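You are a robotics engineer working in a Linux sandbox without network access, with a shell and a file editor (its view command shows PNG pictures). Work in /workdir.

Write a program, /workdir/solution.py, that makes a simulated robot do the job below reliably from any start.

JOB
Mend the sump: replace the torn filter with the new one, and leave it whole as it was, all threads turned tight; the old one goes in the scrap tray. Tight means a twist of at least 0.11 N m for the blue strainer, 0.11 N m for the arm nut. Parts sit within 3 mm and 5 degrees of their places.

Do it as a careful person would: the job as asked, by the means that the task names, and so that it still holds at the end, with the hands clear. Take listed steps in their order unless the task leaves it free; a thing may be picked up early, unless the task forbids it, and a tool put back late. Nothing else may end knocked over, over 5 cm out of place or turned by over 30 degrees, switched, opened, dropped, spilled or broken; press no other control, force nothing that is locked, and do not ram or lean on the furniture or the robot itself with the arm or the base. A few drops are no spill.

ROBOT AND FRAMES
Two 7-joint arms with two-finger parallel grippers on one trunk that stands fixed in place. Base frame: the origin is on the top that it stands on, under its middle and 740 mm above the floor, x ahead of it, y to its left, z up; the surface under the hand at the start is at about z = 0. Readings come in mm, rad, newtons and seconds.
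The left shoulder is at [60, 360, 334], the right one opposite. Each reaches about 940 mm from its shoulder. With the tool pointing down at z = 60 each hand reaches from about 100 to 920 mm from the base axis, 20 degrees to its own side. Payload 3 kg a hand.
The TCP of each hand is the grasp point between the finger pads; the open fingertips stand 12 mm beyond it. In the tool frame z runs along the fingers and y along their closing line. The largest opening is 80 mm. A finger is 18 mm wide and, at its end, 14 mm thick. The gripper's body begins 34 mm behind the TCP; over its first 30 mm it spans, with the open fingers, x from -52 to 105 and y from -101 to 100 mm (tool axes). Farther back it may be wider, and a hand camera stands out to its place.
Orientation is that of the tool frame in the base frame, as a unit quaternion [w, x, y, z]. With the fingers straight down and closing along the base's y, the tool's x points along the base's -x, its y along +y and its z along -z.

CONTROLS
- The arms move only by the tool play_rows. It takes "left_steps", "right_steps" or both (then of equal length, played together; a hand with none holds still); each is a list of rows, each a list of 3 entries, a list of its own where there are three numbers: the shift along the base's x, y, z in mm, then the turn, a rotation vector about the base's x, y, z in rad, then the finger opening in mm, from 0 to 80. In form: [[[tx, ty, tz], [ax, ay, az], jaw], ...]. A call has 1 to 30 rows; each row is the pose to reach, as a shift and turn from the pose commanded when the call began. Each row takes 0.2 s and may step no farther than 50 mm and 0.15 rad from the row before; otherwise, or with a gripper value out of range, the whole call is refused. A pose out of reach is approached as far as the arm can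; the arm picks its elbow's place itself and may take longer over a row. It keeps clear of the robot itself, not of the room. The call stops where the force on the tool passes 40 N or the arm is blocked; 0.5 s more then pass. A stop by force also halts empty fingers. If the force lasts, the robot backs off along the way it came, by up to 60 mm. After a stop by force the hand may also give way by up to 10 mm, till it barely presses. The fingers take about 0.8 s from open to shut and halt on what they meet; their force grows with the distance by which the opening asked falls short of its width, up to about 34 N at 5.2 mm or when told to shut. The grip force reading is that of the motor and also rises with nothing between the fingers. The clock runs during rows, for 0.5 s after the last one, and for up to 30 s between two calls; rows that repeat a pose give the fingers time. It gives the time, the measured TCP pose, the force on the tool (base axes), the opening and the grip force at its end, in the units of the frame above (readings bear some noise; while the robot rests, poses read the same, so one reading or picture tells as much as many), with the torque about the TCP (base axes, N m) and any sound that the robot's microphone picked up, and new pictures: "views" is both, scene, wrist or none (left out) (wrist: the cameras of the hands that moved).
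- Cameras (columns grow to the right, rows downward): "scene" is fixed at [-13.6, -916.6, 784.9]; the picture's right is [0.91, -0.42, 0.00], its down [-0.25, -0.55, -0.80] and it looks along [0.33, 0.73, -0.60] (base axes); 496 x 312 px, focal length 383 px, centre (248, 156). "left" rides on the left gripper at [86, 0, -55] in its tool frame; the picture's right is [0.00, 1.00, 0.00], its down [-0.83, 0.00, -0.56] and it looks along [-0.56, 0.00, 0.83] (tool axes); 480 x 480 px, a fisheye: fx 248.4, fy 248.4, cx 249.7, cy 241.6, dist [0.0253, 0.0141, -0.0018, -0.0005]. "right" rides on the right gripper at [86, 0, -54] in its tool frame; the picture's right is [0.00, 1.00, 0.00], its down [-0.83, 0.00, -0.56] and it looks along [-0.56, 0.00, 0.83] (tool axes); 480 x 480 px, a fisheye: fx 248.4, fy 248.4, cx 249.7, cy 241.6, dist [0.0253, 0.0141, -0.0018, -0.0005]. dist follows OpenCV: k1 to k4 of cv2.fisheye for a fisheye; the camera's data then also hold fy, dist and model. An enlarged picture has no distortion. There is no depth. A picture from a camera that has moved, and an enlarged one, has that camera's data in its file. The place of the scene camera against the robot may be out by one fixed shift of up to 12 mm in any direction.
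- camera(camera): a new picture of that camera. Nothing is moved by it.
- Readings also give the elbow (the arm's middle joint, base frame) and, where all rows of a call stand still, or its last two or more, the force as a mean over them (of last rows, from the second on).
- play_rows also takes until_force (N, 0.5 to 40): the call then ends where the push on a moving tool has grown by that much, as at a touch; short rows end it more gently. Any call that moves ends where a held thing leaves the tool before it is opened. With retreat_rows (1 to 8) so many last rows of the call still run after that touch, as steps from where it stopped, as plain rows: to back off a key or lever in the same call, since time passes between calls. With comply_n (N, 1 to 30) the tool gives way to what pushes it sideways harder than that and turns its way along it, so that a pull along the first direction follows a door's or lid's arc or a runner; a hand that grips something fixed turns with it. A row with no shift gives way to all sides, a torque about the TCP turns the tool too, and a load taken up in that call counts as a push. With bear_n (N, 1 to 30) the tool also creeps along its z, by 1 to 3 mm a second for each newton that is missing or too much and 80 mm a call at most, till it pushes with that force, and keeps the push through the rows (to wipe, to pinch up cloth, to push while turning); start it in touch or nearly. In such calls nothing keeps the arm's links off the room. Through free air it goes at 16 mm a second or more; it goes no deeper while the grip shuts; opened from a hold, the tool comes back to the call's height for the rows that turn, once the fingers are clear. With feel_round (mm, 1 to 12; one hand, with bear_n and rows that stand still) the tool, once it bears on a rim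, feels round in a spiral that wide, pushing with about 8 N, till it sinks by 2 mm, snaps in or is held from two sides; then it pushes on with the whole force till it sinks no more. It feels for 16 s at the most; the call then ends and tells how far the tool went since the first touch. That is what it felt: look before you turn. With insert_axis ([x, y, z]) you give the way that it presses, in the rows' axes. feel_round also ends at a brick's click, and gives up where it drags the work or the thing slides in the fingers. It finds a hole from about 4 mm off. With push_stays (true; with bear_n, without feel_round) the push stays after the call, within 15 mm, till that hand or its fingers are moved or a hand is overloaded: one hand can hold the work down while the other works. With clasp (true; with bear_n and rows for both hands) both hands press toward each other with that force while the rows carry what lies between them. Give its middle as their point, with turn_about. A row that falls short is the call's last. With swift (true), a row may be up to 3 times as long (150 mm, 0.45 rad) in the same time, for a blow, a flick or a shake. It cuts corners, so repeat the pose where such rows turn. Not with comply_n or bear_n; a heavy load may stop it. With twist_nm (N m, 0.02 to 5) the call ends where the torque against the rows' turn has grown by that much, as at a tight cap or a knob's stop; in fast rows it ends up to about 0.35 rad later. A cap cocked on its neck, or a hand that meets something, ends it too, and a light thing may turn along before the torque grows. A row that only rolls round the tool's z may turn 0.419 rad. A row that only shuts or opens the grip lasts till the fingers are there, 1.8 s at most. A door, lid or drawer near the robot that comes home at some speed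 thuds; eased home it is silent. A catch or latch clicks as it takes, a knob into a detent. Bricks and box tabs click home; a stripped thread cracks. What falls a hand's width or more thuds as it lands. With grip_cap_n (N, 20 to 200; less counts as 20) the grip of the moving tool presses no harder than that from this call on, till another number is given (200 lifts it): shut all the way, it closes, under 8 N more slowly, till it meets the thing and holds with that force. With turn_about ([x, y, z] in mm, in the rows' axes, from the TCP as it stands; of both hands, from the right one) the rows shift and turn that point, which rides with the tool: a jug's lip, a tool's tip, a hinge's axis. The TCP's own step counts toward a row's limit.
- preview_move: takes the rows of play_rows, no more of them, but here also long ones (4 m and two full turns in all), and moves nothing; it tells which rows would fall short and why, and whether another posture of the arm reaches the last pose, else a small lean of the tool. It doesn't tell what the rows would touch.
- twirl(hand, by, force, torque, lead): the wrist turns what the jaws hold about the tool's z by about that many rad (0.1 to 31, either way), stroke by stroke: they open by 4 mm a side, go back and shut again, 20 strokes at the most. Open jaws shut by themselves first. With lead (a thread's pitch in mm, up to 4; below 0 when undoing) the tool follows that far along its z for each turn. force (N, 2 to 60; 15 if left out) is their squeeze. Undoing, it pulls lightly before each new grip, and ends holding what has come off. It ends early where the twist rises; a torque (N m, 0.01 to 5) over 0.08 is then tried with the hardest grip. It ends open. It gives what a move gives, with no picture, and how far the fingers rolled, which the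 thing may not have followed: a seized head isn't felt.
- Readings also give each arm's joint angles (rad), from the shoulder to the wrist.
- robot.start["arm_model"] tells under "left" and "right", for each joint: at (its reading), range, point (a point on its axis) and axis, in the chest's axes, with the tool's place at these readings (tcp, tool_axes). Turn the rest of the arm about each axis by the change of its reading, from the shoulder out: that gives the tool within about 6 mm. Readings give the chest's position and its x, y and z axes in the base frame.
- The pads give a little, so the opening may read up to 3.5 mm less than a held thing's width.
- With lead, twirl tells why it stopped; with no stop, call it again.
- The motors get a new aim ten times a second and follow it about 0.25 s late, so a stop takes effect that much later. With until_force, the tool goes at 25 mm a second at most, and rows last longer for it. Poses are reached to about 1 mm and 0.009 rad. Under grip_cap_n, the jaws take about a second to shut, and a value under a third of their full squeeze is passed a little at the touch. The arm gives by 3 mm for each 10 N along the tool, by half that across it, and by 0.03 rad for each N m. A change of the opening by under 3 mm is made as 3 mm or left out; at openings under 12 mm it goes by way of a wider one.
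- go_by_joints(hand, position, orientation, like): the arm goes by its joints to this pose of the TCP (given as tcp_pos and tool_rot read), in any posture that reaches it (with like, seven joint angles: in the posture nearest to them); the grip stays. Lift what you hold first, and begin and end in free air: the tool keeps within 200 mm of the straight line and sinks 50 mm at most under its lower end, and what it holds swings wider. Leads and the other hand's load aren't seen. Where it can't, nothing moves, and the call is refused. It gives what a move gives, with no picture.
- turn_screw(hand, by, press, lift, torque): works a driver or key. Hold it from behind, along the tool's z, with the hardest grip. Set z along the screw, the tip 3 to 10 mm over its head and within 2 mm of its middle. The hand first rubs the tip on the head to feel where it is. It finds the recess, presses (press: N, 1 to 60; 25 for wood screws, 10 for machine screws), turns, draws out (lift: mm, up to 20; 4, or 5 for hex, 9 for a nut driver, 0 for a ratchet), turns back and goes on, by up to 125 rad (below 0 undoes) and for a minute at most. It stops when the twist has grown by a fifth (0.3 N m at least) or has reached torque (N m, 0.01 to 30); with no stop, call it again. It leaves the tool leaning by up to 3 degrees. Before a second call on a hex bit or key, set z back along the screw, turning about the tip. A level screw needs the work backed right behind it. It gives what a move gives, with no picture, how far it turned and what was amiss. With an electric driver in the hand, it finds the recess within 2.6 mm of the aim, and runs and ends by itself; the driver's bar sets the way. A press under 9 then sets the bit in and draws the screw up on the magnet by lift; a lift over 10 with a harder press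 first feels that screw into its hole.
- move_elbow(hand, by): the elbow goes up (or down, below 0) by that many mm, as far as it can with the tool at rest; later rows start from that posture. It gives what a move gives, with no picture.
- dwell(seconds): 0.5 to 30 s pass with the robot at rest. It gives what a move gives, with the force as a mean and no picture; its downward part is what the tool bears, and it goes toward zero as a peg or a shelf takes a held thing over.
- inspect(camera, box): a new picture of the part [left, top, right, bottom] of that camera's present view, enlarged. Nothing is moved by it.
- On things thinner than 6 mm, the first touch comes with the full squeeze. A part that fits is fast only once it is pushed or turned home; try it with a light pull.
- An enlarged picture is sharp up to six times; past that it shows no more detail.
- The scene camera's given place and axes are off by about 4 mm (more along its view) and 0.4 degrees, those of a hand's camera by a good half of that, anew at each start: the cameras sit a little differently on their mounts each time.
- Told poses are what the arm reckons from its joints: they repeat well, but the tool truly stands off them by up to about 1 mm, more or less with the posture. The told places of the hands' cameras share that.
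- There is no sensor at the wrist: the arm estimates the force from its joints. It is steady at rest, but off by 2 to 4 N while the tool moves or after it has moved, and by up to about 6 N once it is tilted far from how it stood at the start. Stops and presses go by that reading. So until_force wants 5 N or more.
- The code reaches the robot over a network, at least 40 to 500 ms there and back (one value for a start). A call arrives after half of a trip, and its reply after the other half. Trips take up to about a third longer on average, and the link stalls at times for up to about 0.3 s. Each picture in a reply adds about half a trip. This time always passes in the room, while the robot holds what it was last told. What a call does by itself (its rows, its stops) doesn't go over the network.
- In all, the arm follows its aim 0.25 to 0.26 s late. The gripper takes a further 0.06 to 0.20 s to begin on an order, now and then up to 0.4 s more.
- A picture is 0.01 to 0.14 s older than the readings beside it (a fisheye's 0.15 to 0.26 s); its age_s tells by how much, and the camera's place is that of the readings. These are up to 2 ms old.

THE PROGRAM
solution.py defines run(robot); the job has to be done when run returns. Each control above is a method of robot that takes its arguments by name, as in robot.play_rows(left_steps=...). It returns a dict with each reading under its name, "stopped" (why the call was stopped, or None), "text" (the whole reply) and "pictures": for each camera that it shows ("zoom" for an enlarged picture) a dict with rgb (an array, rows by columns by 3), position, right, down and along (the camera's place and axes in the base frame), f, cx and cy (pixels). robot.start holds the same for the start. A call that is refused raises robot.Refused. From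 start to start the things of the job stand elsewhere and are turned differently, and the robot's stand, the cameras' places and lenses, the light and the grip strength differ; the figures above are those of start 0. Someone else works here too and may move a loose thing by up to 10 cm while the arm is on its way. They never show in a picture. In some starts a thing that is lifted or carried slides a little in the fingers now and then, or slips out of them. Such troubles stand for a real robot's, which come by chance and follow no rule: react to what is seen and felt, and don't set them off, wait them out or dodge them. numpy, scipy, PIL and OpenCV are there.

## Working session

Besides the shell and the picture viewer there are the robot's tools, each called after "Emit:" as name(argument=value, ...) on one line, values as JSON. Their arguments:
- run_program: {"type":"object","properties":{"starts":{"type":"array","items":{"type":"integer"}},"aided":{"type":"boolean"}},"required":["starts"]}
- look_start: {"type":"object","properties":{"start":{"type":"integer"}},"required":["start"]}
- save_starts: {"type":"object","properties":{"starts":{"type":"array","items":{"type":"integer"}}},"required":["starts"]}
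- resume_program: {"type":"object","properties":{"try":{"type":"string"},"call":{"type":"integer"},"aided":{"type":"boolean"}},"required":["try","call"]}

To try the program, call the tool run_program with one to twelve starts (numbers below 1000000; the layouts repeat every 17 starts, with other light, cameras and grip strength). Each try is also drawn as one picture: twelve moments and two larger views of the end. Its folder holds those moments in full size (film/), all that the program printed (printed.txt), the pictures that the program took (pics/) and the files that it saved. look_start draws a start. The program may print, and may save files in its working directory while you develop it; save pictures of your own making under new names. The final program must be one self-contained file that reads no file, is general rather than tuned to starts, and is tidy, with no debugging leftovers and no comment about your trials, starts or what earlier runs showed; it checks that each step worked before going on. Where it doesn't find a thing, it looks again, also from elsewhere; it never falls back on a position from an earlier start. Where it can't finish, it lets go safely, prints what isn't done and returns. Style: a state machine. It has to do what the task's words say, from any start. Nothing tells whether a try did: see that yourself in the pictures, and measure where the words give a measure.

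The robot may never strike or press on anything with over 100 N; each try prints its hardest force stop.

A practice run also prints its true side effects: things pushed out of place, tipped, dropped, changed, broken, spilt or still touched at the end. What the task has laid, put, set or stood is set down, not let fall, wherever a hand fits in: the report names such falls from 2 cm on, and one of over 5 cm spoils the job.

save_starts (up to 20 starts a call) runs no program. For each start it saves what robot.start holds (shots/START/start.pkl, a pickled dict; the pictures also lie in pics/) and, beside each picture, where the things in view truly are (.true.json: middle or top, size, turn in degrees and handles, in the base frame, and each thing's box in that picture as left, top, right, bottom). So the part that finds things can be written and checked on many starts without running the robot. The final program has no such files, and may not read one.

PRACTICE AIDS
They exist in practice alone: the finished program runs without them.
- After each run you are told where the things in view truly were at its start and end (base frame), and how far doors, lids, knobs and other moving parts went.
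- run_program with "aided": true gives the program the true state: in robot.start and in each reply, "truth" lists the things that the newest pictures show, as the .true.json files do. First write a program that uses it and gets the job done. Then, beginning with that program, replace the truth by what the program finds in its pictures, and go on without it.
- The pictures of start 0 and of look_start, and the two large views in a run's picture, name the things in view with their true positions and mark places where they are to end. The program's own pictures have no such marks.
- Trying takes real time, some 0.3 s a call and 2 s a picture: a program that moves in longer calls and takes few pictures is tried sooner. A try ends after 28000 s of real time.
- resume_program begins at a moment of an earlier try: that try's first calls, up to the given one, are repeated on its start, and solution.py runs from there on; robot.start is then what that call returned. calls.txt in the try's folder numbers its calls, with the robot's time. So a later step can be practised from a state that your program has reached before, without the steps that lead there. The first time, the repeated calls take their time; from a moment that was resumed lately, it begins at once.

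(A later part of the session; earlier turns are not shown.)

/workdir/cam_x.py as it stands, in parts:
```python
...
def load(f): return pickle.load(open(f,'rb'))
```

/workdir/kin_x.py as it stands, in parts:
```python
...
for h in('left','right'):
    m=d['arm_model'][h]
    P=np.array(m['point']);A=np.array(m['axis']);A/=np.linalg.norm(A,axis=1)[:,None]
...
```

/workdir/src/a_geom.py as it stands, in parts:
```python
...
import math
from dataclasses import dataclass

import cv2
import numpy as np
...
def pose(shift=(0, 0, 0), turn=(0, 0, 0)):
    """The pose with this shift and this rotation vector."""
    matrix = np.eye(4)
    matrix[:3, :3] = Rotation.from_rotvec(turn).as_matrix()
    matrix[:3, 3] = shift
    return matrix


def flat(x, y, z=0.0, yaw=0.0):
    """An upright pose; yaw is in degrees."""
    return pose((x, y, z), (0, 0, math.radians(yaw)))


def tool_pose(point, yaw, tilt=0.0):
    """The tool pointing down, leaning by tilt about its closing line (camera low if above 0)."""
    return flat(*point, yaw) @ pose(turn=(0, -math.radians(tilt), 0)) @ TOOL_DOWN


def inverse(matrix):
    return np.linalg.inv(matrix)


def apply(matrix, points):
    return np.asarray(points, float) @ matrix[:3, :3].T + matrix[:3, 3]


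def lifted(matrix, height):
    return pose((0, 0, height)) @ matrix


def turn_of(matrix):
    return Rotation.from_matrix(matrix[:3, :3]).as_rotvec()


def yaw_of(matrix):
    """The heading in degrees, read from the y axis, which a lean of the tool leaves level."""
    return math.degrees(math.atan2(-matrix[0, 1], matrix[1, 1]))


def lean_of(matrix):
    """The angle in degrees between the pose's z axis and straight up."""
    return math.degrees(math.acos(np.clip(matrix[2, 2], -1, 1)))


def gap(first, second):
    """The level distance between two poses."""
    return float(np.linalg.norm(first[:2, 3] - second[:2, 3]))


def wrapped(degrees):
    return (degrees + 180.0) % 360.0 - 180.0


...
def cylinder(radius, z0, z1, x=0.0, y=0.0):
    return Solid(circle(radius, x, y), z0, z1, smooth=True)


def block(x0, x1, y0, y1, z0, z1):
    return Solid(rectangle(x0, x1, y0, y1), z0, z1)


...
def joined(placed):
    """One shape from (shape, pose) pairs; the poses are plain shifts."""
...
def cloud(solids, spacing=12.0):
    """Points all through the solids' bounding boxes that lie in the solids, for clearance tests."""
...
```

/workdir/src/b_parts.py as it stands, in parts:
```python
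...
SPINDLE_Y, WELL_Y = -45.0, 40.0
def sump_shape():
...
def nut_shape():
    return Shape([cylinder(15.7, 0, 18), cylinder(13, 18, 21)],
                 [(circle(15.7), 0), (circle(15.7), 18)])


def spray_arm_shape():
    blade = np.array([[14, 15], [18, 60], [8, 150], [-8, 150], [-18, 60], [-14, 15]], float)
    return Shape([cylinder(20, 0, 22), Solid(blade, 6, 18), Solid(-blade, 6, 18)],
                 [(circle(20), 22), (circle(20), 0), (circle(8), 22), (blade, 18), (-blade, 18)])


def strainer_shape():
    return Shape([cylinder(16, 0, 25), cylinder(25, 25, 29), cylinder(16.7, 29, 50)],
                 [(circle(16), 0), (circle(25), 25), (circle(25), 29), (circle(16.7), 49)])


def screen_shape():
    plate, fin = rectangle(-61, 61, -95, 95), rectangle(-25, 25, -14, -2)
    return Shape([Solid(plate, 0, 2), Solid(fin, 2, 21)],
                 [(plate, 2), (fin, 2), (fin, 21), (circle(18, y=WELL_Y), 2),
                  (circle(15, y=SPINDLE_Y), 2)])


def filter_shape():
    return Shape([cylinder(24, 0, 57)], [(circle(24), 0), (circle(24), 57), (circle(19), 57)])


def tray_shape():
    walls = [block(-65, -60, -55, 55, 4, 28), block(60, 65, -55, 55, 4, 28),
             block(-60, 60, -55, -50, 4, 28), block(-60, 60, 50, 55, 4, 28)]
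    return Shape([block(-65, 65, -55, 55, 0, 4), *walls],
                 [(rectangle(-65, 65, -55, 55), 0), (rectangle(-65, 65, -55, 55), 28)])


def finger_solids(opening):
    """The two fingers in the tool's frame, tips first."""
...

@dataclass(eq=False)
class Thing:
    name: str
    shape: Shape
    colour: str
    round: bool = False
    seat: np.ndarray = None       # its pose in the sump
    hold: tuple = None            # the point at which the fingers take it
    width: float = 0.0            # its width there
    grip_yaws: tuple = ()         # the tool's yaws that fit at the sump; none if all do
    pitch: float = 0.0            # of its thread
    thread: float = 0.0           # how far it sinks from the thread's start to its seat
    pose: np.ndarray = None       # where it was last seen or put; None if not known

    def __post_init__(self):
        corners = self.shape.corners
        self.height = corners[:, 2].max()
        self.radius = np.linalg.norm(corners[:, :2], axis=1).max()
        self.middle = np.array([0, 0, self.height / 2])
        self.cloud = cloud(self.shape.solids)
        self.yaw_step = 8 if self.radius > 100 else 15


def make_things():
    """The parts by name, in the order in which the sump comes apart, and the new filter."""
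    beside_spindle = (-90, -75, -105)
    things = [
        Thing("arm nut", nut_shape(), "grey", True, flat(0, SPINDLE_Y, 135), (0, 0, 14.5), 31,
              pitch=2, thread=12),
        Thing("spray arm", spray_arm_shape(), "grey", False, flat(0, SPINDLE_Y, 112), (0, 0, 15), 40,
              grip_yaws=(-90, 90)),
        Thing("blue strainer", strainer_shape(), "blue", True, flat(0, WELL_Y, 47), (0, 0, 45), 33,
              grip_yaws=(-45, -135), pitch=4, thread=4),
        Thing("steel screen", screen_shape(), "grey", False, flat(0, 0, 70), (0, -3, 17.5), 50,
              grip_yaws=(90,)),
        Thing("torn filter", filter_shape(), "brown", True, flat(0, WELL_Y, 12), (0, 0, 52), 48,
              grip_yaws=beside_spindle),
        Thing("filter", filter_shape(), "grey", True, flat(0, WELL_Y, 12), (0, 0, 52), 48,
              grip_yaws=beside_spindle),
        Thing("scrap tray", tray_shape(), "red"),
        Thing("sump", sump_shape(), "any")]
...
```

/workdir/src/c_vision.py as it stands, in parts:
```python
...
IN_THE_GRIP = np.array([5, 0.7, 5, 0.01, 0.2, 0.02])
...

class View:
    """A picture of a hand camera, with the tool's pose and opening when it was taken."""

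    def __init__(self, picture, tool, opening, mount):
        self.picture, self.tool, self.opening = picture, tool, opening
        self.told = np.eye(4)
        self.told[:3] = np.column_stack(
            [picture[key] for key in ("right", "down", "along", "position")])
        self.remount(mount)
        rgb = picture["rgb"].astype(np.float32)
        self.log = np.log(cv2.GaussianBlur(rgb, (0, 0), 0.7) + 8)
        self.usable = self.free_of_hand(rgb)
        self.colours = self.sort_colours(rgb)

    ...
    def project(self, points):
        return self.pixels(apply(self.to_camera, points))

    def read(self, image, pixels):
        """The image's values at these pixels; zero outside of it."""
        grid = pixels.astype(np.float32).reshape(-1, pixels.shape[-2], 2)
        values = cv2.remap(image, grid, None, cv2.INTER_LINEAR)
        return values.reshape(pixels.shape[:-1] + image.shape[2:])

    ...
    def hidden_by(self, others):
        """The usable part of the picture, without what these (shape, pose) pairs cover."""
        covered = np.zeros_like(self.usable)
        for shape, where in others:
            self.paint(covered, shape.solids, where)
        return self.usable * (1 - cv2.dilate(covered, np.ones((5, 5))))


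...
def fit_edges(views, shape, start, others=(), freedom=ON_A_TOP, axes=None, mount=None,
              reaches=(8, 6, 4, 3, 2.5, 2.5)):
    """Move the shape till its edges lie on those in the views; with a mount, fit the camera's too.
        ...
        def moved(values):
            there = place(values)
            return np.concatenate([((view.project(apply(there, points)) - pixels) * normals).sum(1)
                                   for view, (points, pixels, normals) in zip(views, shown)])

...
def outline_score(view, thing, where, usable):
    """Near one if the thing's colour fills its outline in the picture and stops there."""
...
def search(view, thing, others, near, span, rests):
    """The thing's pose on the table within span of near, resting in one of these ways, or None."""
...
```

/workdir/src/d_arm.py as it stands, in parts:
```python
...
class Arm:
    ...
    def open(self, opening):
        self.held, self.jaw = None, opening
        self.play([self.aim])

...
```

View /workdir/start0/pics/000_scene.png

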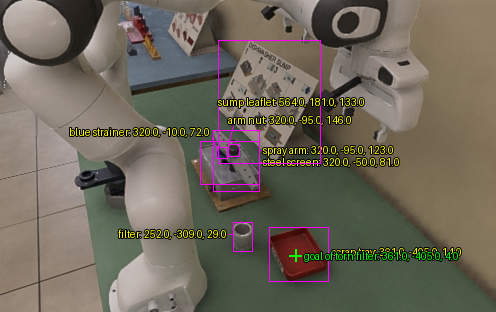

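View /workdir/start0/pics/000_right.png

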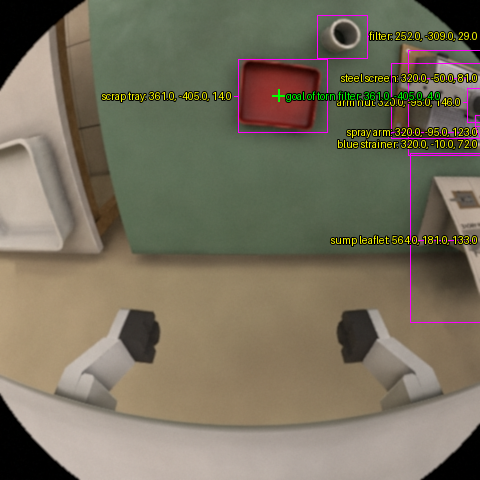

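```bash
cd /workdir && cat base_x.py; cat solution.py; ls shots/0 shots/0/pics runs runs/011_start0 runs/011_start0/pics; cat shots/0/pics/000_right.true.json | head -100; nproc
```

```text
import numpy as np, cv2, pickle, math, os
from scipy.spatial.transform import Rotation as Rot
DOWN=np.array([[-1,0,0],[0,1,0],[0,0,-1.]])
def q2m(q): return Rot.from_quat([q[1],q[2],q[3],q[0]]).as_matrix()
def rz(a): return Rot.from_rotvec([0,0,a]).as_matrix()
def ry(a): return Rot.from_rotvec([0,a,0]).as_matrix()
def rx(a): return Rot.from_rotvec([a,0,0]).as_matrix()
def Y(deg): return rz(math.radians(deg))@DOWN
class X:
    def __init__(s,robot):
        s.r=robot; s.last=robot.start; s.jaw={h:(0 if s.last[h+'_grip_force']>5 else s.last[h+'_opening']) for h in('left','right')}; s.n=0
        s.cmd={h:s.pose(h) for h in ('left','right')}; s.quiet=False
    def pose(s,h): return np.array(s.last[h+'_tcp_pos']),q2m(s.last[h+'_tool_rot'])
    def sync(s,h): s.cmd[h]=s.pose(h)
    def show(s,h,tag=''):
        l=s.last
        if s.quiet and not l['stopped']: return
        R=q2m(l[h+'_tool_rot'])
        print(tag,'t',l['clock'],'p',l[h+'_tcp_pos'],'yaw %.1f'%math.degrees(math.atan2(-R[1,0],-R[0,0])),'F',l.get(h+'_mean force',l[h+'_force']),'Tz',l[h+'_wrist_torque'][2],'o',l[h+'_opening'],'g',l[h+'_grip_force'],'J7',l[h+'_joint angles'][6])
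        extra=[x[:170] for x in l['text'].split('\n') if not x.startswith(('left_','right_','clock','chest','stops so')) and 'joints allow' not in x]
        if extra: print('     >>',extra)
    def rows(s,h,poses,tag='rows',**kw):
        p0,R0=s.cmd[h]
        rows=[[list(map(float,np.array(p)-p0)),list(map(float,Rot.from_matrix(R@R0.T).as_rotvec())),float(j)] for p,R,j in poses]
        s.last=s.r.play_rows(**{h+'_steps':rows},**kw); s.show(h,tag)
        s.jaw[h]=poses[-1][2]
        s.cmd[h]=(np.array(poses[-1][0],float),poses[-1][1])
        if s.last['stopped'] or 'bear_n' in kw or 'comply_n' in kw: s.sync(h)
        return s.last
    def move(s,h,p=None,R=None,jaw=None,step=40,astep=0.14,hold=0,tag='move',**kw):
        p0,R0=s.cmd[h]
        p=p0 if p is None else np.array(p,float); R=R0 if R is None else R
        if jaw is not None: s.jaw[h]=jaw
        d=p-p0; a=Rot.from_matrix(R@R0.T).as_rotvec()
        n=max(1,int(np.ceil(max(np.linalg.norm(d)/step,np.linalg.norm(a)/astep))))
        if n+hold>30:
            k=25/n
            s.move(h,p0+d*k,Rot.from_rotvec(a*k).as_matrix()@R0,step=step,astep=astep,tag=tag,**kw)
            if s.last['stopped']: return s.last
            return s.move(h,p,R,step=step,astep=astep,hold=hold,tag=tag,**kw)
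        return s.rows(h,[(p0+d*min(i,n)/n,Rot.from_rotvec(a*min(i,n)/n).as_matrix()@R0,s.jaw[h]) for i in range(1,n+1+hold)],tag,**kw)
    def pic(s,cam,name,box=None):
        r=s.r.camera(camera=cam) if box is None else s.r.inspect(camera=cam,box=box)
        p=list(r['pictures'].values())[0]
        cv2.imwrite(name+'.png',p['rgb'][:,:,::-1])
        d=dict(p); d['reply']={k:v for k,v in r.items() if k!='pictures'}; d['last']={k:v for k,v in s.last.items() if k!='pictures'}
        pickle.dump(d,open(name+'.pkl','wb')); return p
    def call(s,h,name,**kw):
        s.last=getattr(s.r,name)(**kw); s.show(h,name+str(kw)); s.sync(h); return s.last
    def truth(s,names=None,cam='scene'):
        r=s.r.camera(camera=cam)
        for t in r.get('truth',{}).get('things',[]) if isinstance(r.get('truth'),dict) else r.get('truth',[]):
            if names is None or any(n in t['name'] for n in names): print('   truth',t['name'],t.get('centre'),t['yaw'],t.get('tilt'),t.get('foot_top_z'))
import numpy as np, cv2, pickle, math, os
from scipy.spatial.transform import Rotation as Rot
DOWN=np.array([[-1,0,0],[0,1,0],[0,0,-1.]])
def q2m(q): return Rot.from_quat([q[1],q[2],q[3],q[0]]).as_matrix()
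def rz(a): return Rot.from_rotvec([0,0,a]).as_matrix()
def ry(a): return Rot.from_rotvec([0,a,0]).as_matrix()
def rx(a): return Rot.from_rotvec([a,0,0]).as_matrix()
def Y(deg): return rz(math.radians(deg))@DOWN
class X:
    def __init__(s,robot):
        s.r=robot; s.last=robot.start; s.jaw={h:(0 if s.last[h+'_grip_force']>5 else s.last[h+'_opening']) for h in('left','right')}; s.n=0
        s.cmd={h:s.pose(h) for h in ('left','right')}; s.quiet=False
    def pose(s,h): return np.array(s.last[h+'_tcp_pos']),q2m(s.last[h+'_tool_rot'])
    def sync(s,h): s.cmd[h]=s.pose(h)
    def show(s,h,tag=''):
        l=s.last
        if s.quiet and not l['stopped']: return
        R=q2m(l[h+'_tool_rot'])
        print(tag,'t',l['clock'],'p',l[h+'_tcp_pos'],'yaw %.1f'%math.degrees(math.atan2(-R[1,0],-R[0,0])),'F',l.get(h+'_mean force',l[h+'_force']),'Tz',l[h+'_wrist_torque'][2],'o',l[h+'_opening'],'g',l[h+'_grip_force'],'J7',l[h+'_joint angles'][6])
        extra=[x[:170] for x in l['text'].split('\n') if not x.startswith(('left_','right_','clock','chest','stops so')) and 'joints allow' not in x]
        if extra: print('     >>',extra)
    def rows(s,h,poses,tag='rows',**kw):
        p0,R0=s.cmd[h]
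        rows=[[list(map(float,np.array(p)-p0)),list(map(float,Rot.from_matrix(R@R0.T).as_rotvec())),float(j)] for p,R,j in poses]
        s.last=s.r.play_rows(**{h+'_steps':rows},**kw); s.show(h,tag)
        s.jaw[h]=poses[-1][2]
        s.cmd[h]=(np.array(poses[-1][0],float),poses[-1][1])
        if s.last['stopped'] or 'bear_n' in kw or 'comply_n' in kw: s.sync(h)
        return s.last
    def move(s,h,p=None,R=None,jaw=None,step=40,astep=0.14,hold=0,tag='move',**kw):
        p0,R0=s.cmd[h]
        p=p0 if p is None else np.array(p,float); R=R0 if R is None else R
        if jaw is not None: s.jaw[h]=jaw
        d=p-p0; a=Rot.from_matrix(R@R0.T).as_rotvec()
        n=max(1,int(np.ceil(max(np.linalg.norm(d)/step,np.linalg.norm(a)/astep))))
        if n+hold>30:
            k=25/n
            s.move(h,p0+d*k,Rot.from_rotvec(a*k).as_matrix()@R0,step=step,astep=astep,tag=tag,**kw)
            if s.last['stopped']: return s.last
            return s.move(h,p,R,step=step,astep=astep,hold=hold,tag=tag,**kw)
        return s.rows(h,[(p0+d*min(i,n)/n,Rot.from_rotvec(a*min(i,n)/n).as_matrix()@R0,s.jaw[h]) for i in range(1,n+1+hold)],tag,**kw)
    def pic(s,cam,name,box=None):
        r=s.r.camera(camera=cam) if box is None else s.r.inspect(camera=cam,box=box)
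        p=list(r['pictures'].values())[0]
        cv2.imwrite(name+'.png',p['rgb'][:,:,::-1])
        d=dict(p); d['reply']={k:v for k,v in r.items() if k!='pictures'}; d['last']={k:v for k,v in s.last.items() if k!='pictures'}
        pickle.dump(d,open(name+'.pkl','wb')); return p
    def call(s,h,name,**kw):
        s.last=getattr(s.r,name)(**kw); s.show(h,name+str(kw)); s.sync(h); return s.last
    def truth(s,names=None,cam='scene'):
        r=s.r.camera(camera=cam)
        for t in r.get('truth',{}).get('things',[]) if isinstance(r.get('truth'),dict) else r.get('truth',[]):
            if names is None or any(n in t['name'] for n in names): print('   truth',t['name'],t.get('centre'),t['yaw'],t.get('tilt'),t.get('foot_top_z'))
def tz(x,n=12):
    v=[]
    for i in range(n):
        v.append(x.r.dwell(seconds=0.5)['left_wrist_torque'][2])
    return round(float(np.mean(v)),3), round(float(np.std(v)),3)
def run(robot):
    x=X(robot);L='left'
    x.move(L,None,Y(-90),jaw=48)
    x.move(L,None,Y(-88),jaw=48)
    x.move(L,None,Y(-90),jaw=48)
    print(tz(x))
    x.move(L,jaw=0,hold=3)
    print(tz(x))
    for a in [-91,-92,-93,-94,-96,-98,-101,-105,-110,-116,-123,-130]:
        x.move(L,None,Y(a),hold=1,tag='tw')
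        t=tz(x,6); print('      TZ',t)
        x.truth(['nut'],L)
        if abs(t[0])>0.9: break
runs:
002_start0
003_start0
004_start0
005_start0
006_start0
007_start0
008_start0
009_start0
010_start0
011_start0
012_start0
013_start0
014_start0

runs/011_start0:
calls.txt
e0.pkl
e0.png
film
film.png
pics
printed.txt
solution.py

runs/011_start0/pics:
163_left.json
163_left.png
172_left.json
172_left.png
173_left.json
173_left.png
176_left.json
176_left.png
180_left.json
180_left.png
185_left.json
185_left.png
189_left.json
189_left.png
193_left.json
193_left.png
197_left.json
197_left.png

shots/0:
pics
start.pkl

shots/0/pics:
000_left.json
000_left.png
000_left.true.json
000_right.json
000_right.png
000_right.true.json
000_scene.json
000_scene.png
000_scene.true.json
{"time_s": 0.0, "things": [{"name": "filter", "centre": [252.0, -309.0, 29.0], "size": [48.0, 48.0, 57.0], "yaw": 118.0, "tilt": 0, "foot_top_z": [0.0, 57.0], "box": [317, 15, 367, 58]}, {"name": "steel screen", "centre": [320.0, -50.0, 81.0], "size": [190.0, 122.0, 21.0], "yaw": -90.0, "tilt": 0, "foot_top_z": [70.0, 91.0], "box": [408, 50, 522, 155]}, {"name": "spray arm", "centre": [320.0, -95.0, 123.0], "size": [300.0, 40.0, 22.0], "yaw": -90.0, "tilt": 0, "foot_top_z": [112.0, 134.0], "box": [391, 63, 526, 138]}, {"name": "blue strainer", "centre": [320.0, -10.0, 72.0], "size": [50.0, 50.0, 50.0], "yaw": -90.0, "tilt": 0, "foot_top_z": [47.0, 97.0], "box": [475, 115, 489, 126]}, {"name": "arm nut", "centre": [320.0, -95.0, 146.0], "size": [32.0, 32.0, 21.0], "yaw": -90.0, "tilt": 0, "foot_top_z": [135.0, 156.0], "box": [467, 88, 497, 122]}, {"name": "scrap tray", "top": [361.0, -405.0, 4.0], "size": [120.0, 100.0], "yaw": -95.0}, {"name": "sump leaflet", "centre": [564.0, 181.0, 133.0], "size": [420.0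, 193.0, 265.0], "yaw": -84.0, "tilt": 0, "foot_top_z": [0.0, 265.0], "box": [410, 153, 543, 322]}, {"name": "scrap tray", "centre": [361.0, -405.0, 14.0], "size": [130.0, 110.0, 28.0], "yaw": -95.0, "tilt": 0, "foot_top_z": [0.0, 28.0], "box": [238, 59, 327, 132]}]}2
```

```bash
cd /workdir && python3 -c "
import pickle,json,numpy as np
d=pickle.load(open('shots/0/start.pkl','rb'))
print({k:v for k,v in d['pictures']['left'].items() if k!='rgb'})
for s in range(17):
    d=pickle.load(open(f'shots/{s}/start.pkl','rb'))
    T={}
    for c in ('left','right','scene'):
        for t in json.load(open(f'shots/{s}/pics/000_{c}.true.json'))['things']:
            if 'centre' in t: T[t['name']]=t
    print(s,d['left_tcp_pos'],d['right_tcp_pos'],d['left_tool_rot'],T['steel screen']['centre'][:2],T['sump leaflet']['centre'][:2],T['sump leaflet']['yaw'],T['sump leaflet']['size'],[k for k in T if k not in ('filter','steel screen','spray arm','blue strainer','arm nut','scrap tray','sump leaflet')])
"; for r in 012 013 014; do echo == $r; cat runs/${r}_start0/printed.txt | cut -c1-200 | tail -45; done
```

```text
{'position': array([466.8, -13.7, 478.6]), 'right': array([ 5.0e-04,  1.0e+00, -1.3e-03]), 'down': array([8.271e-01, 3.000e-04, 5.622e-01]), 'along': array([ 0.5622, -0.0014, -0.8271]), 'f': 248.4, 'cx': 249.7, 'cy': 241.6, 'fy': 248.4, 'dist': array([ 0.0253,  0.0141, -0.0018, -0.0005]), 'model': 'fisheye', 'age_s': 0.241}
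0 [552.0, -13.9, 424.1] [441.2, -454.6, 409.7] [0.0, 0.0, 1.0, 0.0] [320.0, -50.0] [564.0, 181.0] -84.0 [420.0, 193.0, 265.0] []
1 [485.2, 2.5, 415.6] [433.3, -404.9, 439.2] [0.0, 0.0, 1.0, 0.0] [370.0, -100.0] [603.0, 118.0] -87.0 [420.0, 193.0, 265.0] []
2 [485.0, 12.9, 365.0] [350.0, -434.8, 438.5] [0.0, 0.0, 1.0, 0.0] [370.0, -100.0] [590.0, 130.0] -78.0 [420.0, 193.0, 265.0] []
3 [557.7, -50.5, 349.0] [358.7, -429.3, 432.0] [0.0, 0.0, 1.0, 0.0] [370.0, -150.0] [586.0, 138.0] -90.0 [420.0, 193.0, 265.0] []
4 [484.6, -11.0, 390.0] [531.6, -389.9, 396.7] [-0.001, 0.001, 1.0, 0.0] [320.0, -50.0] [582.0, 182.0] -87.0 [420.0, 193.0, 265.0] []
5 [484.9, -25.6, 353.3] [498.2, -458.4, 441.4] [0.0, -0.001, 1.0, 0.0] [320.0, -50.0] [585.0, 210.0] -88.0 [420.0, 193.0, 265.0] []
6 [518.6, -11.3, 399.1] [411.0, -455.1, 378.4] [0.0, 0.0, 1.0, 0.0] [320.0, -50.0] [526.0, 269.0] -91.0 [420.0, 193.0, 265.0] []
7 [546.3, -81.1, 388.0] [344.0, -445.3, 340.2] [0.001, 0.001, 1.0, -0.001] [370.0, -200.0] [577.0, 149.0] -72.0 [420.0, 193.0, 265.0] []
8 [481.7, 58.6, 428.8] [373.1, -372.7, 402.3] [0.0, 0.0, 1.0, 0.0] [320.0, -50.0] [536.0, 243.0] -92.0 [420.0, 193.0, 265.0] []
9 [483.2, 44.6, 381.4] [410.5, -355.5, 420.5] [0.0, 0.0, 1.0, 0.0] [320.0, -50.0] [550.0, 148.0] -84.0 [420.0, 193.0, 265.0] []
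10 [481.5, -62.2, 372.2] [376.3, -353.7, 430.0] [0.0, 0.0, 1.0, 0.001] [370.0, -100.0] [609.0, 208.0] -92.0 [420.0, 193.0, 265.0] []
11 [576.2, 16.6, 355.7] [482.3, -376.5, 413.9] [0.001, 0.0, 1.0, 0.0] [320.0, -50.0] [513.0, 285.0] -86.0 [420.0, 193.0, 265.0] []
12 [485.2, 4.1, 355.8] [519.6, -455.6, 424.2] [0.0, 0.0, 1.0, 0.0] [320.0, -50.0] [548.0, 231.0] -86.0 [420.0, 193.0, 265.0] []
13 [580.7, -12.4, 336.2] [448.2, -487.6, 420.7] [0.0, 0.0, 1.0, 0.0] [370.0, -200.0] [602.0, 72.0] -98.0 [420.0, 193.0, 265.0] []
14 [485.4, -0.4, 375.1] [363.1, -550.2, 436.4] [0.0, 0.0, 1.0, 0.0] [320.0, -250.0] [579.0, -5.0] -89.0 [420.0, 193.0, 265.0] []
15 [521.0, 12.1, 383.6] [508.7, -468.6, 345.2] [0.0, 0.0, 1.0, 0.001] [370.0, -50.0] [595.0, 90.0] -86.0 [420.0, 193.0, 265.0] []
16 [483.8, 38.4, 393.1] [453.2, -374.7, 365.0] [0.0, 0.0, 1.0, 0.0] [320.0, -50.0] [550.0, 134.0] -81.0 [420.0, 193.0, 265.0] []
== 012
move t 220.5 p [320.4, -95.0, 178.0] yaw 0.2 F [0.3, 1.0, -0.7] Tz -0.01 o 31.4 g 29.5 J7 1.121
off [0, 0]
ins t 223.8 p [320.1, -94.9, 161.1] yaw 0.3 F [1.9, 1.5, 2.7] Tz 0.02 o 31.3 g 29.7 J7 1.138
     >> ["stopped in row 9 (left hand): the force on the tool changed by as much as was asked; the commanded pose now lies on the row's line, as far along as the tool got"]
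   truth arm nut [320.0, -95.0, 158.0] -91.0 0 [147.0, 168.0]
off [1, 0]
ins t 228.1 p [321.2, -94.8, 161.4] yaw 0.3 F [0.7, -0.4, 1.1] Tz 0.09 o 31.1 g 28.7 J7 1.134
     >> ["stopped in row 9 (left hand): the force on the tool changed by as much as was asked; the commanded pose now lies on the row's line, as far along as the tool got"]
   truth arm nut [320.0, -95.0, 158.0] -97.0 0 [147.0, 168.0]
off [2, 0]
ins t 232.3 p [322.3, -95.0, 161.7] yaw 0.3 F [-0.6, 0.1, 1.8] Tz 0.08 o 30.8 g 27.9 J7 1.133
     >> ["stopped in row 8 (left hand): the force on the tool changed by as much as was asked; the commanded pose now lies on the row's line, as far along as the tool got"]
   truth arm nut [320.0, -95.0, 158.0] -101.0 0 [147.0, 168.0]
off [3, 0]
ins t 236.6 p [322.9, -94.8, 161.9] yaw 0.3 F [1.9, 0.9, 2.0] Tz -0.02 o 30.7 g 27.0 J7 1.133
     >> ["stopped in row 8 (left hand): the force on the tool changed by as much as was asked; the commanded pose now lies on the row's line, as far along as the tool got"]
   truth arm nut [320.0, -95.0, 158.0] -103.0 0 [147.0, 168.0]
off [4, 0]
ins t 240.8 p [324.2, -95.6, 163.7] yaw 0.3 F [2.4, 1.2, 1.9] Tz 0.04 o 30.1 g 33.3 J7 1.131
     >> ["stopped in row 8 (left hand): the force on the tool changed by as much as was asked; the commanded pose now lies on the row's line, as far along as the tool got"]
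   truth arm nut [317.0, -96.0, 161.0] -113.0 8 [148.0, 174.0]
off [0, 0]
ins t 245.0 p [320.1, -95.4, 164.0] yaw 0.3 F [0.8, 0.0, 1.7] Tz 0.14 o 30.1 g 33.2 J7 1.136
     >> ["stopped in row 8 (left hand): the force on the tool changed by as much as was asked; the commanded pose now lies on the row's line, as far along as the tool got"]
   truth arm nut [313.0, -95.0, 161.0] -113.0 8 [148.0, 174.0]
twirl{'hand': 'left', 'by': 3, 'lead': 2, 'force': 15, 'torque': 0.18} t 252.8 p [320.0, -95.5, 164.1] yaw -171.6 F [1.04, -0.12, 0.22] Tz -0.05 o 47.3 g 0.0 J7 -1.751
     >> ['fingers rolled: 3.002', 'strokes: 2']
   truth arm nut [363.0, -68.0, 84.0] -5.0 180 [73.0, 94.0]
twirl{'hand': 'left', 'by': 30, 'lead': 2, 'force': 15, 'torque': 0.18} t 256.8 p [320.0, -95.5, 164.0] yaw -171.6 F [1.0, -0.09, 0.16] Tz -0.04 o 0.0 g 0.1 J7 -1.751
     >> ['fingers rolled: 0.0', 'strokes: 0', 'stopped: the jaws are shut, and hold nothing']
   truth arm nut [363.0, -68.0, 84.0] -5.0 180 [73.0, 94.0]
== 013
move t 220.5 p [320.4, -95.0, 178.3] yaw 0.3 F [0.2, 0.9, -0.5] Tz 0.04 o 31.4 g 29.5 J7 1.121
ins t 223.7 p [320.4, -94.9, 161.1] yaw 0.5 F [1.7, 0.3, 2.3] Tz 0.01 o 31.4 g 29.6 J7 1.138
     >> ["stopped in row 13 (left hand): the force on the tool changed by as much as was asked; the commanded pose now lies on the row's line, as far along as the tool got"]
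   truth arm nut [320.0, -95.0, 158.0] -91.0 0 [147.0, 168.0]
twirl{'hand': 'left', 'by': 3, 'lead': 2, 'force': 15, 'torque': 0.18} t 231.6 p [319.3, -95.1, 160.3] yaw -171.7 F [1.61, 1.63, 1.23] Tz 0.1 o 48.5 g 0.0 J7 -1.738
     >> ['fingers rolled: 3.002', 'strokes: 2']
   truth arm nut [320.0, -95.0, 157.0] 97.0 0 [146.0, 167.0]
twirl{'hand': 'left', 'by': 30, 'lead': 2, 'force': 15, 'torque': 0.18} t 297.1 p [319.8, -94.7, 154.9] yaw 67.6 F [-0.46, -1.28, -0.1] Tz 0.03 o 48.5 g 0.1 J7 -3.553
     >> ['fingers rolled: 17.802', 'strokes: 7']
   truth arm nut [320.0, -95.0, 151.0] 156.0 0 [141.0, 162.0]
twirl{'hand': 'left', 'by': 30, 'lead': 2, 'force': 15, 'torque': 0.18} t 359.5 p [320.0, -94.9, 150.3] yaw 76.4 F [1.08, 2.21, 0.3] Tz -0.1 o 48.5 g 0.1 J7 -3.388
     >> ['fingers rolled: 15.533', 'strokes: 6']
   truth arm nut [320.0, -95.0, 146.0] -16.0 0 [136.0, 157.0]
twirl{'hand': 'left', 'by': 30, 'lead': 2, 'force': 15, 'torque': 0.18} t 383.2 p [319.8, -95.1, 150.1] yaw 175.1 F [0.21, 1.53, -0.2] Tz -0.02 o 48.2 g 0.2 J7 -1.866
     >> ['fingers rolled: 1.117', 'strokes: 3', 'stopped: the twist at the wrist rose to the torque asked for']
   truth arm nut [320.0, -95.0, 146.0] -88.0 0 [135.0, 156.0]
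move t 387.1 p [319.6, -94.5, 150.5] yaw -60.0 F [1.5, 0.8, -0.8] Tz -0.04 o 31.0 g 34.2 J7 0.155
move t 388.5 p [319.6, -94.5, 150.5] yaw -60.1 F [0.84, 0.43, -0.72] Tz -0.03 o 31.0 g 33.7 J7 0.152
tw t 390.5 p [319.6, -94.5, 150.5] yaw -60.1 F [0.53, 0.18, -0.75] Tz -0.03 o 31.0 g 33.7 J7 0.152
tw t 392.4 p [319.6, -94.5, 150.5] yaw -58.2 F [0.65, 0.1, -0.11] Tz -0.12 o 31.0 g 33.8 J7 0.183
tw t 394.4 p [319.6, -94.5, 150.5] yaw -55.9 F [0.74, 0.13, 0.44] Tz -0.1 o 31.0 g 33.8 J7 0.22
tw t 396.4 p [319.6, -94.6, 150.5] yaw -54.0 F [0.7, 1.04, -0.07] Tz -0.04 o 31.0 g 33.5 J7 0.253
tw t 398.3 p [319.6, -94.6, 150.6] yaw -52.2 F [-2.77, 2.83, 0.31] Tz -0.03 o 31.0 g 35.0 J7 0.281
tw t 400.3 p [319.6, -94.6, 150.6] yaw -50.3 F [-1.85, 4.52, 1.52] Tz -0.01 o 31.0 g 33.8 J7 0.312
tw t 402.2 p [319.6, -94.6, 150.6] yaw -48.2 F [-3.35, 3.82, 1.81] Tz 0.1 o 31.0 g 34.1 J7 0.351
tw t 404.2 p [319.5, -94.6, 150.6] yaw -46.1 F [-2.77, 3.52, 2.52] Tz -0.12 o 31.0 g 34.4 J7 0.384
tw t 406.2 p [319.5, -94.7, 150.6] yaw -44.0 F [-2.97, 3.78, 2.03] Tz -0.11 o 31.0 g 33.8 J7 0.417
tw t 408.1 p [319.5, -94.7, 150.6] yaw -41.9 F [-2.74, 2.42, 2.74] Tz -0.14 o 31.0 g 34.2 J7 0.452
   truth arm nut [320.0, -95.0, 147.0] 39.0 0 [136.0, 157.0]
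== 014
move t 386.1 p [319.8, -95.5, 150.5] yaw -89.7 F [-0.3, -0.4, 0.1] Tz -0.03 o 48.2 g 0.0 J7 -0.332
move t 386.9 p [319.7, -95.0, 150.1] yaw -87.9 F [-1.4, -1.6, -0.2] Tz -0.16 o 48.2 g 0.1 J7 -0.304
move t 387.7 p [319.9, -94.9, 150.2] yaw -89.8 F [-1.5, -1.3, 0.4] Tz -0.31 o 48.2 g 0.1 J7 -0.335
(-0.311, 0.006)
move t 402.4 p [319.8, -94.9, 150.2] yaw -89.8 F [-1.52, -1.12, 0.49] Tz -0.32 o 31.3 g 34.0 J7 -0.335
(-0.312, 0.007)
tw t 416.0 p [319.8, -94.9, 150.2] yaw -90.5 F [-2.2, -1.4, 0.8] Tz -0.11 o 31.3 g 33.4 J7 -0.347
      TZ (-0.112, 0.007)
   truth arm nut [320.0, -95.0, 146.0] -89.0 0 [135.0, 156.0]
tw t 423.5 p [319.8, -94.9, 150.1] yaw -91.6 F [-1.7, -1.3, 0.7] Tz 0.02 o 31.3 g 34.1 J7 -0.367
      TZ (0.013, 0.007)
   truth arm nut [320.0, -95.0, 146.0] -90.0 0 [135.0, 156.0]
tw t 430.9 p [319.8, -94.9, 150.1] yaw -92.6 F [-2.0, -0.4, 0.5] Tz 0.06 o 31.3 g 34.1 J7 -0.382
      TZ (0.025, 0.013)
   truth arm nut [320.0, -95.0, 146.0] -91.0 0 [135.0, 156.0]
tw t 438.3 p [319.8, -94.9, 150.1] yaw -93.2 F [-2.2, -1.4, -0.1] Tz 0.13 o 31.3 g 34.2 J7 -0.391
      TZ (0.108, 0.016)
   truth arm nut [320.0, -95.0, 146.0] -92.0 0 [135.0, 156.0]
tw t 445.8 p [319.8, -94.9, 150.1] yaw -95.3 F [-1.4, -0.2, -0.9] Tz 0.22 o 31.2 g 34.0 J7 -0.428
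      TZ (0.163, 0.011)
   truth arm nut [320.0, -95.0, 146.0] -92.0 0 [135.0, 156.0]
tw t 453.2 p [319.8, -94.9, 150.1] yaw -97.4 F [-1.1, -0.2, -1.2] Tz 0.25 o 31.2 g 34.4 J7 -0.463
      TZ (0.008, 0.113)
   truth arm nut [320.0, -95.0, 146.0] -92.0 0 [135.0, 156.0]
tw t 460.6 p [319.8, -94.9, 150.2] yaw -100.6 F [-0.9, 0.5, -0.8] Tz 0.26 o 31.0 g 33.8 J7 -0.511
      TZ (0.24, 0.013)
   truth arm nut [320.0, -95.0, 146.0] -92.0 0 [135.0, 156.0]
tw t 468.0 p [319.8, -94.8, 150.2] yaw -104.4 F [-1.0, -0.6, 1.0] Tz 0.25 o 30.7 g 34.9 J7 -0.578
      TZ (0.205, 0.01)
   truth arm nut [320.0, -95.0, 146.0] -92.0 0 [135.0, 156.0]
tw t 475.4 p [319.8, -94.8, 150.2] yaw -109.5 F [0.9, 2.0, -0.3] Tz 0.14 o 30.1 g 33.8 J7 -0.661
      TZ (-0.123, 0.071)
   truth arm nut [320.0, -95.0, 146.0] -92.0 0 [135.0, 156.0]
tw t 482.8 p [320.0, -94.5, 150.1] yaw -114.7 F [-1.4, 1.3, -0.2] Tz 0.68 o 29.6 g 34.1 J7 -0.747
      TZ (0.65, 0.006)
   truth arm nut [320.0, -95.0, 146.0] -92.0 0 [135.0, 156.0]
tw t 490.4 p [319.6, -95.3, 150.0] yaw -121.8 F [-1.4, 0.9, 0.0] Tz 0.55 o 30.5 g 33.9 J7 -0.86
      TZ (0.315, 0.06)
   truth arm nut [320.0, -95.0, 146.0] -92.0 0 [135.0, 156.0]
tw t 497.8 p [320.1, -94.5, 150.1] yaw -128.8 F [1.0, 1.6, 0.2] Tz 0.48 o 31.0 g 34.5 J7 -0.972
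      TZ (0.367, 0.02)
   truth arm nut [320.0, -95.0, 146.0] -92.0 0 [135.0, 156.0]
```

```bash
cd /workdir && for r in 005 007 008 012; do echo == $r; sed -n '/^def truth/,$p;/^def run/,$p' runs/${r}_start0/solution.py | uniq | head -60; done
```

```text
== 005
def run(robot):
    x=X(robot);L='left'
    x.call(L,'twirl',hand=L,by=-12,lead=-2,force=30)
    x.truth(['nut'],L)
    x.pic(L,'n1')
    if x.last['left_opening']>40:
        x.call(L,'twirl',hand=L,by=-12,lead=-2,force=30)
        x.truth(['nut'],L)
        x.pic(L,'n2')
== 007
def run(robot):
    x=X(robot);L='left'
    x.move(L,[320,-10,200],rz(-math.pi/2-0.8)@DOWN,jaw=50)
    x.move(L,[320,-10,130])
    x.move(L,[320,-10,92],step=6,hold=2,until_force=8)
    x.pic(L,'b0')
    x.move(L,jaw=0,hold=3)
    a=-math.pi/2-0.8
    for i in range(12):
        a+=0.03
        x.move(L,[320,-10,92],rz(a)@DOWN,hold=2,tag='tw')
    x.truth(['strainer'],L)
    x.move(L,[320,-10,92.5],rz(-math.pi/2+0.8)@DOWN,hold=2)
    x.truth(['strainer'],L)
    x.pic(L,'b1')
== 008
def run(robot):
    x=X(robot);L='left'
    x.move(L,[320,-10,200],Y(-135),jaw=50)
    x.move(L,[320,-10,130])
    z=92
    x.move(L,[320,-10,z],step=6,hold=2,until_force=8)
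    x.move(L,jaw=0,hold=3)
    for i in range(8):
        x.move(L,None,Y(-134+i),hold=3,tag='tw')
    for k in range(22):
        x.move(L,None,Y(-45),astep=0.3,hold=1,tag='turn')
        x.move(L,[320,-10,z+3],hold=3,tag='pull')
        x.truth(['strainer'],L)
        if x.last['left_mean force'][2]>-3 and k>2 and x.last['left_tcp_pos'][2]>z+2.5: break
        x.quiet=True
        x.move(L,[320,-10,z],hold=1)
        x.move(L,jaw=44,hold=0)
        z+=0.5
        x.move(L,[320,-10,z])
        x.move(L,None,Y(-135),astep=0.4)
        x.move(L,jaw=0,hold=1)
        x.quiet=False
    x.pic(L,'b1')
== 012
def run(robot):
    x=X(robot);L='left'
    c=np.array([320.1,-95,165.8])
    x.move(L,c+[0,0,12],Y(0),hold=1)
    for off in ([0,0],[1,0],[2,0],[3,0],[4,0],[0,0]):
        print('off',off)
        x.quiet=True
        x.move(L,c+[*off,6],hold=1); x.quiet=False
        x.move(L,c+[*off,-12],step=1.5,until_force=6,tag='ins')
        x.truth(['nut'],L)
        if off==[0,0] and x.last['clock']>240: break
        x.quiet=True
        p=x.cmd[L][0].copy(); p[2]=c[2]+6
        x.move(L,p,step=6); x.quiet=False
    for k in range(4):
        x.call(L,'twirl',hand=L,by=30 if k else 3,lead=2,force=15,torque=0.18)
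        x.truth(['nut'],L)
        if x.last['stopped']: break
    x.pic(L,'f0')
```

```bash
cd /workdir && python3 - <<'EOF'
import re
p='src/a_geom.py'; s=open(p).read()
s=s.replace("from dataclasses import dataclass\n","from dataclasses import dataclass\nfrom enum import Enum\n")
open(p,'w').write(s)

p='src/b_parts.py'; s=open(p).read()
s=s[:s.index('@dataclass(eq=False)')]+'''@dataclass(eq=False)
class Thing:
    name: str
    shape: Shape
    colour: str
    round: bool = False
    seat: np.ndarray = None       # its pose in the sump
    entry: float = 0.0            # how high above its seat it first meets a close fit
    hold: tuple = None            # the point at which the fingers take it
    width: float = 0.0            # its width there
    grip_yaws: tuple = ()         # the tool's yaws that fit in the sump; none if all do
    tilts: tuple = (0,)           # how the tool may lean while it holds the thing
    pitch: float = 0.0            # of its thread
    thread: float = 0.0           # how far it sinks from the thread's start to its seat
    pose: np.ndarray = None       # where it was last seen or put; None if held or not known
    seated: bool = False

    def __post_init__(self):
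        corners = self.shape.corners
        self.height = corners[:, 2].max()
        self.radius = np.linalg.norm(corners[:, :2], axis=1).max()
        self.middle = np.array([0, 0, self.height / 2])
        self.cloud = cloud(self.shape.solids)
        self.yaw_step = 8 if self.radius > 100 else 15

    def grips(self):
        """The thing's poses in the tool, for each way of holding it."""
        return [inverse(tool_pose(self.hold, yaw, tilt)) for tilt in self.tilts
                for yaw in ((0,) if self.round else self.grip_yaws)]


def make_things():
    """The things of the job by name."""
    filter_data = dict(round=True, seat=flat(0, WELL_Y, 12), entry=38, hold=(0, 0, 52), width=48,
                       grip_yaws=(-90,), tilts=(0, -20, -35, 20))
    things = [
        Thing("arm nut", nut_shape(), "grey", round=True, seat=flat(0, SPINDLE_Y, 135), entry=13,
              hold=(0, 0, 14.5), width=31, pitch=2, thread=12, seated=True),
        Thing("spray arm", spray_arm_shape(), "grey", seat=flat(0, SPINDLE_Y, 112), entry=23,
              hold=(0, 0, 15), width=40, grip_yaws=(-90, 90), seated=True),
        Thing("blue strainer", strainer_shape(), "blue", round=True, seat=flat(0, WELL_Y, 47),
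              entry=25, hold=(0, 0, 45), width=33, grip_yaws=(-135, -45), pitch=4, thread=4,
              seated=True),
        Thing("steel screen", screen_shape(), "grey", seat=flat(0, 0, 70), entry=42,
              hold=(0, -3, 17.5), width=50, grip_yaws=(90,), tilts=(0, -12), seated=True),
        Thing("torn filter", filter_shape(), "brown", seated=True, **filter_data),
        Thing("filter", filter_shape(), "grey", **filter_data),
        Thing("scrap tray", tray_shape(), "red"),
        Thing("sump", sump_shape(), "any")]
    return {thing.name: thing for thing in things}
'''
open(p,'w').write(s)

p='src/c_vision.py'; s=open(p).read()
s=s.replace('''        self.told = np.eye(4)
        self.told[:3] = np.column_stack(
            [picture[key] for key in ("right", "down", "along", "position")])
''','''        self.told = told_pose(picture)
''')
s=s.replace('''class View:''','''def told_pose(picture):
    """The camera's pose as the robot tells it."""
    columns = np.column_stack([picture[key] for key in ("right", "down", "along", "position")])
    return np.r_[columns, [[0, 0, 0, 1]]]


class View:''')
open(p,'w').write(s)
EOF
cat > src/d_arm.py <<'EOF'

# ---------------------------------------------------------------------------------------------
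# Moving
# ---------------------------------------------------------------------------------------------

class Trouble(Exception):
    """A step didn't work out; it may be tried again."""


class Dropped(Trouble):
    """What the hand held has left it."""


HAND_BODY = cloud([block(-28, 28, -101, 101, -100, -34), block(-52, -28, -18, 18, -74, -36),
                   block(66, 106, -18, 18, -76, -35), cylinder(50, -250, -100)], 14)


def hand_points(opening):
    """Points of the hand in the tool's frame, for clearance tests."""
    return np.r_[HAND_BODY, cloud(finger_solids(opening), 20)]


class Arm:
    """One arm: its readings, the pose it was last told, and what it holds."""

    def __init__(self, robot, side, rest_bearing):
        self.robot, self.side = robot, side
        self.mirror = 1 if side == "left" else -1
        self.shoulder = np.add(robot.start["arm_model"][side]["point"][0],
                               robot.start["chest position"])
        self.rest = tool_pose(self.at_bearing(rest_bearing, 420, 450), rest_bearing)
        self.note(robot.start)
        self.aim, self.jaw = self.tool, self.opening
        self.mount = np.eye(4)                  # the camera's true place against the told one
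        self.sump = None                        # the sump's pose as this arm measures it
        self.held, self.grip = None, None       # a thing, and its pose in the tool

    def note(self, reply):
        w, x, y, z = reply[f"{self.side}_tool_rot"]
        self.tool = pose(reply[f"{self.side}_tcp_pos"], Rotation.from_quat([x, y, z, w]).as_rotvec())
        self.opening = reply[f"{self.side}_opening"]
        self.joints = reply[f"{self.side}_joint angles"]

    def bearing(self, point):
        """The point's direction from the shoulder in degrees, and its level distance."""
        x, y = point[:2] - self.shoulder[:2]
        return math.degrees(math.atan2(y, x)), math.hypot(x, y)

    def at_bearing(self, degrees, distance, z):
        angle = math.radians(degrees)
        return np.array([self.shoulder[0] + distance * math.cos(angle),
                         self.shoulder[1] + distance * math.sin(angle), z])

    def easy_yaw(self, point):
        """The tool's yaw there at which the last joint is in the middle of its range."""
        return self.bearing(point)[0] - 45 * self.mirror

    def roll(self, tool):
        return wrapped(yaw_of(tool) - self.easy_yaw(tool[:3, 3]))

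    def strain(self, tool):
        """Zero for a pose that is easy for the arm, one where a joint comes to its end."""
        along = tool[:3, 2]
        flange = tool[:3, 3] - 207 * along - self.shoulder
        outward = flange * [1, 1, 0]
        outward = outward - (outward @ along) * along
        stretch = np.linalg.norm(flange - 88 * outward / np.linalg.norm(outward))
        roll = abs(self.roll(tool))
        lean = 180 - lean_of(tool)
        return (max((265 - stretch) / 75, (stretch - 630) / 75, (roll - 95) / 60, 0.0)
                + roll / 2000 + lean / 500)

    def rows_for(self, poses):
        return [[list(map(float, there[:3, 3] - self.aim[:3, 3])),
                 list(map(float, turn_of(there @ inverse(self.aim)))), float(self.jaw)]
                for there in poses]

    def play(self, poses, **options):
        """Go through these poses, one a row. Returns why the arm stopped early, or None."""
        while poses:
            turns = [np.linalg.norm(turn_of(there @ inverse(self.aim))) for there in poses[:30]]
            count = next((k for k, turn in enumerate(turns) if turn > 2.7), len(turns))
            now, poses = poses[:count], poses[count:]
            reply = self.robot.play_rows(**{f"{self.side}_steps": self.rows_for(now)}, **options)
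            self.note(reply)
            stopped = reply["stopped"] or ("out of reach" if "out of reach" in reply["text"] else None)
            self.aim = self.tool if stopped or "bear_n" in options else now[-1]
            if self.held and self.opening < self.held.width - 10:
                raise Dropped(f"the {self.held.name} left the {self.side} hand")
            if stopped:
                return stopped
        return None

    def between(self, start, end, share, round_base):
        """A pose on the way; the wrist turns the way that its last joint allows."""
        first, last = self.bearing(start[:3, 3]), self.bearing(end[:3, 3])
        swing = self.roll(end) - self.roll(start) + last[0] - first[0]
        point = start[:3, 3] + share * (end[:3, 3] - start[:3, 3])
        if round_base:
            point = self.at_bearing(*np.add(first, share * np.subtract(last, first)), point[2])
        rest = turn_of(flat(0, 0, 0, -swing) @ end @ inverse(start))
        there = flat(0, 0, 0, share * swing) @ pose(turn=share * rest) @ start
        there[:3, 3] = point
        return there

    def path(self, start, end, step=42.0, round_base=False):
        """The rows from start to end, with a gentle beginning and ending."""
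        marks = [self.between(start, end, k / 8, round_base) for k in range(9)]
        count = math.ceil(8 * max(max(np.linalg.norm(b[:3, 3] - a[:3, 3]) / step,
                                      np.linalg.norm(turn_of(b @ inverse(a))) / 0.14)
                                  for a, b in zip(marks, marks[1:])))
        lengths = np.r_[0.5, np.ones(count - 1), 0.5] if count > 1 else np.ones(1)
        return [self.between(start, end, share, round_base)
                for share in np.cumsum(lengths) / lengths.sum()]

    def follow(self, poses):
        """Move through free air, and come to rest."""
        stopped = self.play(poses + poses[-1:])
        if stopped:
            raise Trouble(f"the {self.side} arm stopped on its way: {stopped}")

    def move(self, target, step=42.0):
        self.follow(self.path(self.aim, target, step))

    def settle(self, target):
        """Go to a pose close by, and take out what is left of the level error."""
        self.move(target, 20)
        for _ in range(3):
            error = (target[:3, 3] - self.tool[:3, 3]) * [1, 1, 0]
            if np.linalg.norm(error) < 0.4:
                break
            self.follow([pose(0.8 * error) @ self.aim])
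            self.aim = target

    def feel(self, height, force=7.0, step=4.0):
        """Go up or down to this height slowly, but stop at a touch. Returns whether it touched."""
        start = self.aim
        stopped = self.play(self.path(start, lifted(start, height - start[2, 3]), step),
                            until_force=force)
        if stopped:
            self.aim = lifted(start, self.tool[2, 3] - start[2, 3])
        return stopped is not None

    def twist(self, degrees, **options):
        """Roll the tool about its own axis, anticlockwise from above. Returns whether it was stopped."""
        start, count = self.aim, math.ceil(abs(degrees) / (9 if options else 22))
        stopped = self.play([start @ flat(0, 0, 0, -degrees * (k + 1) / count) for k in range(count)],
                            **options)
        if stopped:
            self.aim = start @ flat(0, 0, 0, yaw_of(inverse(start) @ self.tool))
        return stopped is not None

    def open(self, opening):
        self.held, self.jaw = None, opening
        self.play([self.aim])

    def shut(self, width):
        """Shut the fingers; returns whether they hold something of this width."""
        self.jaw = 0
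        self.play([self.aim] * 2)
        return width - 4 < self.opening < width + 3

    def in_reach(self, poses):
        """Whether the robot itself finds that it can go through these poses."""
        rows = self.rows_for(poses)
        return "every row is in reach" in self.robot.preview_move(**{f"{self.side}_steps": rows})["text"]

    def look(self):
        picture = self.robot.camera(camera=self.side)["pictures"][self.side]
        return View(picture, self.tool, self.opening, self.mount)

    def body(self):
        """Points of the hand, and of what it holds, in the tool's frame."""
        if self.held:
            return np.r_[hand_points(self.opening), apply(self.grip, self.held.cloud)]
        return hand_points(max(self.opening, self.jaw))
EOF
cat > src/e_bench.py <<'EOF'

# ---------------------------------------------------------------------------------------------
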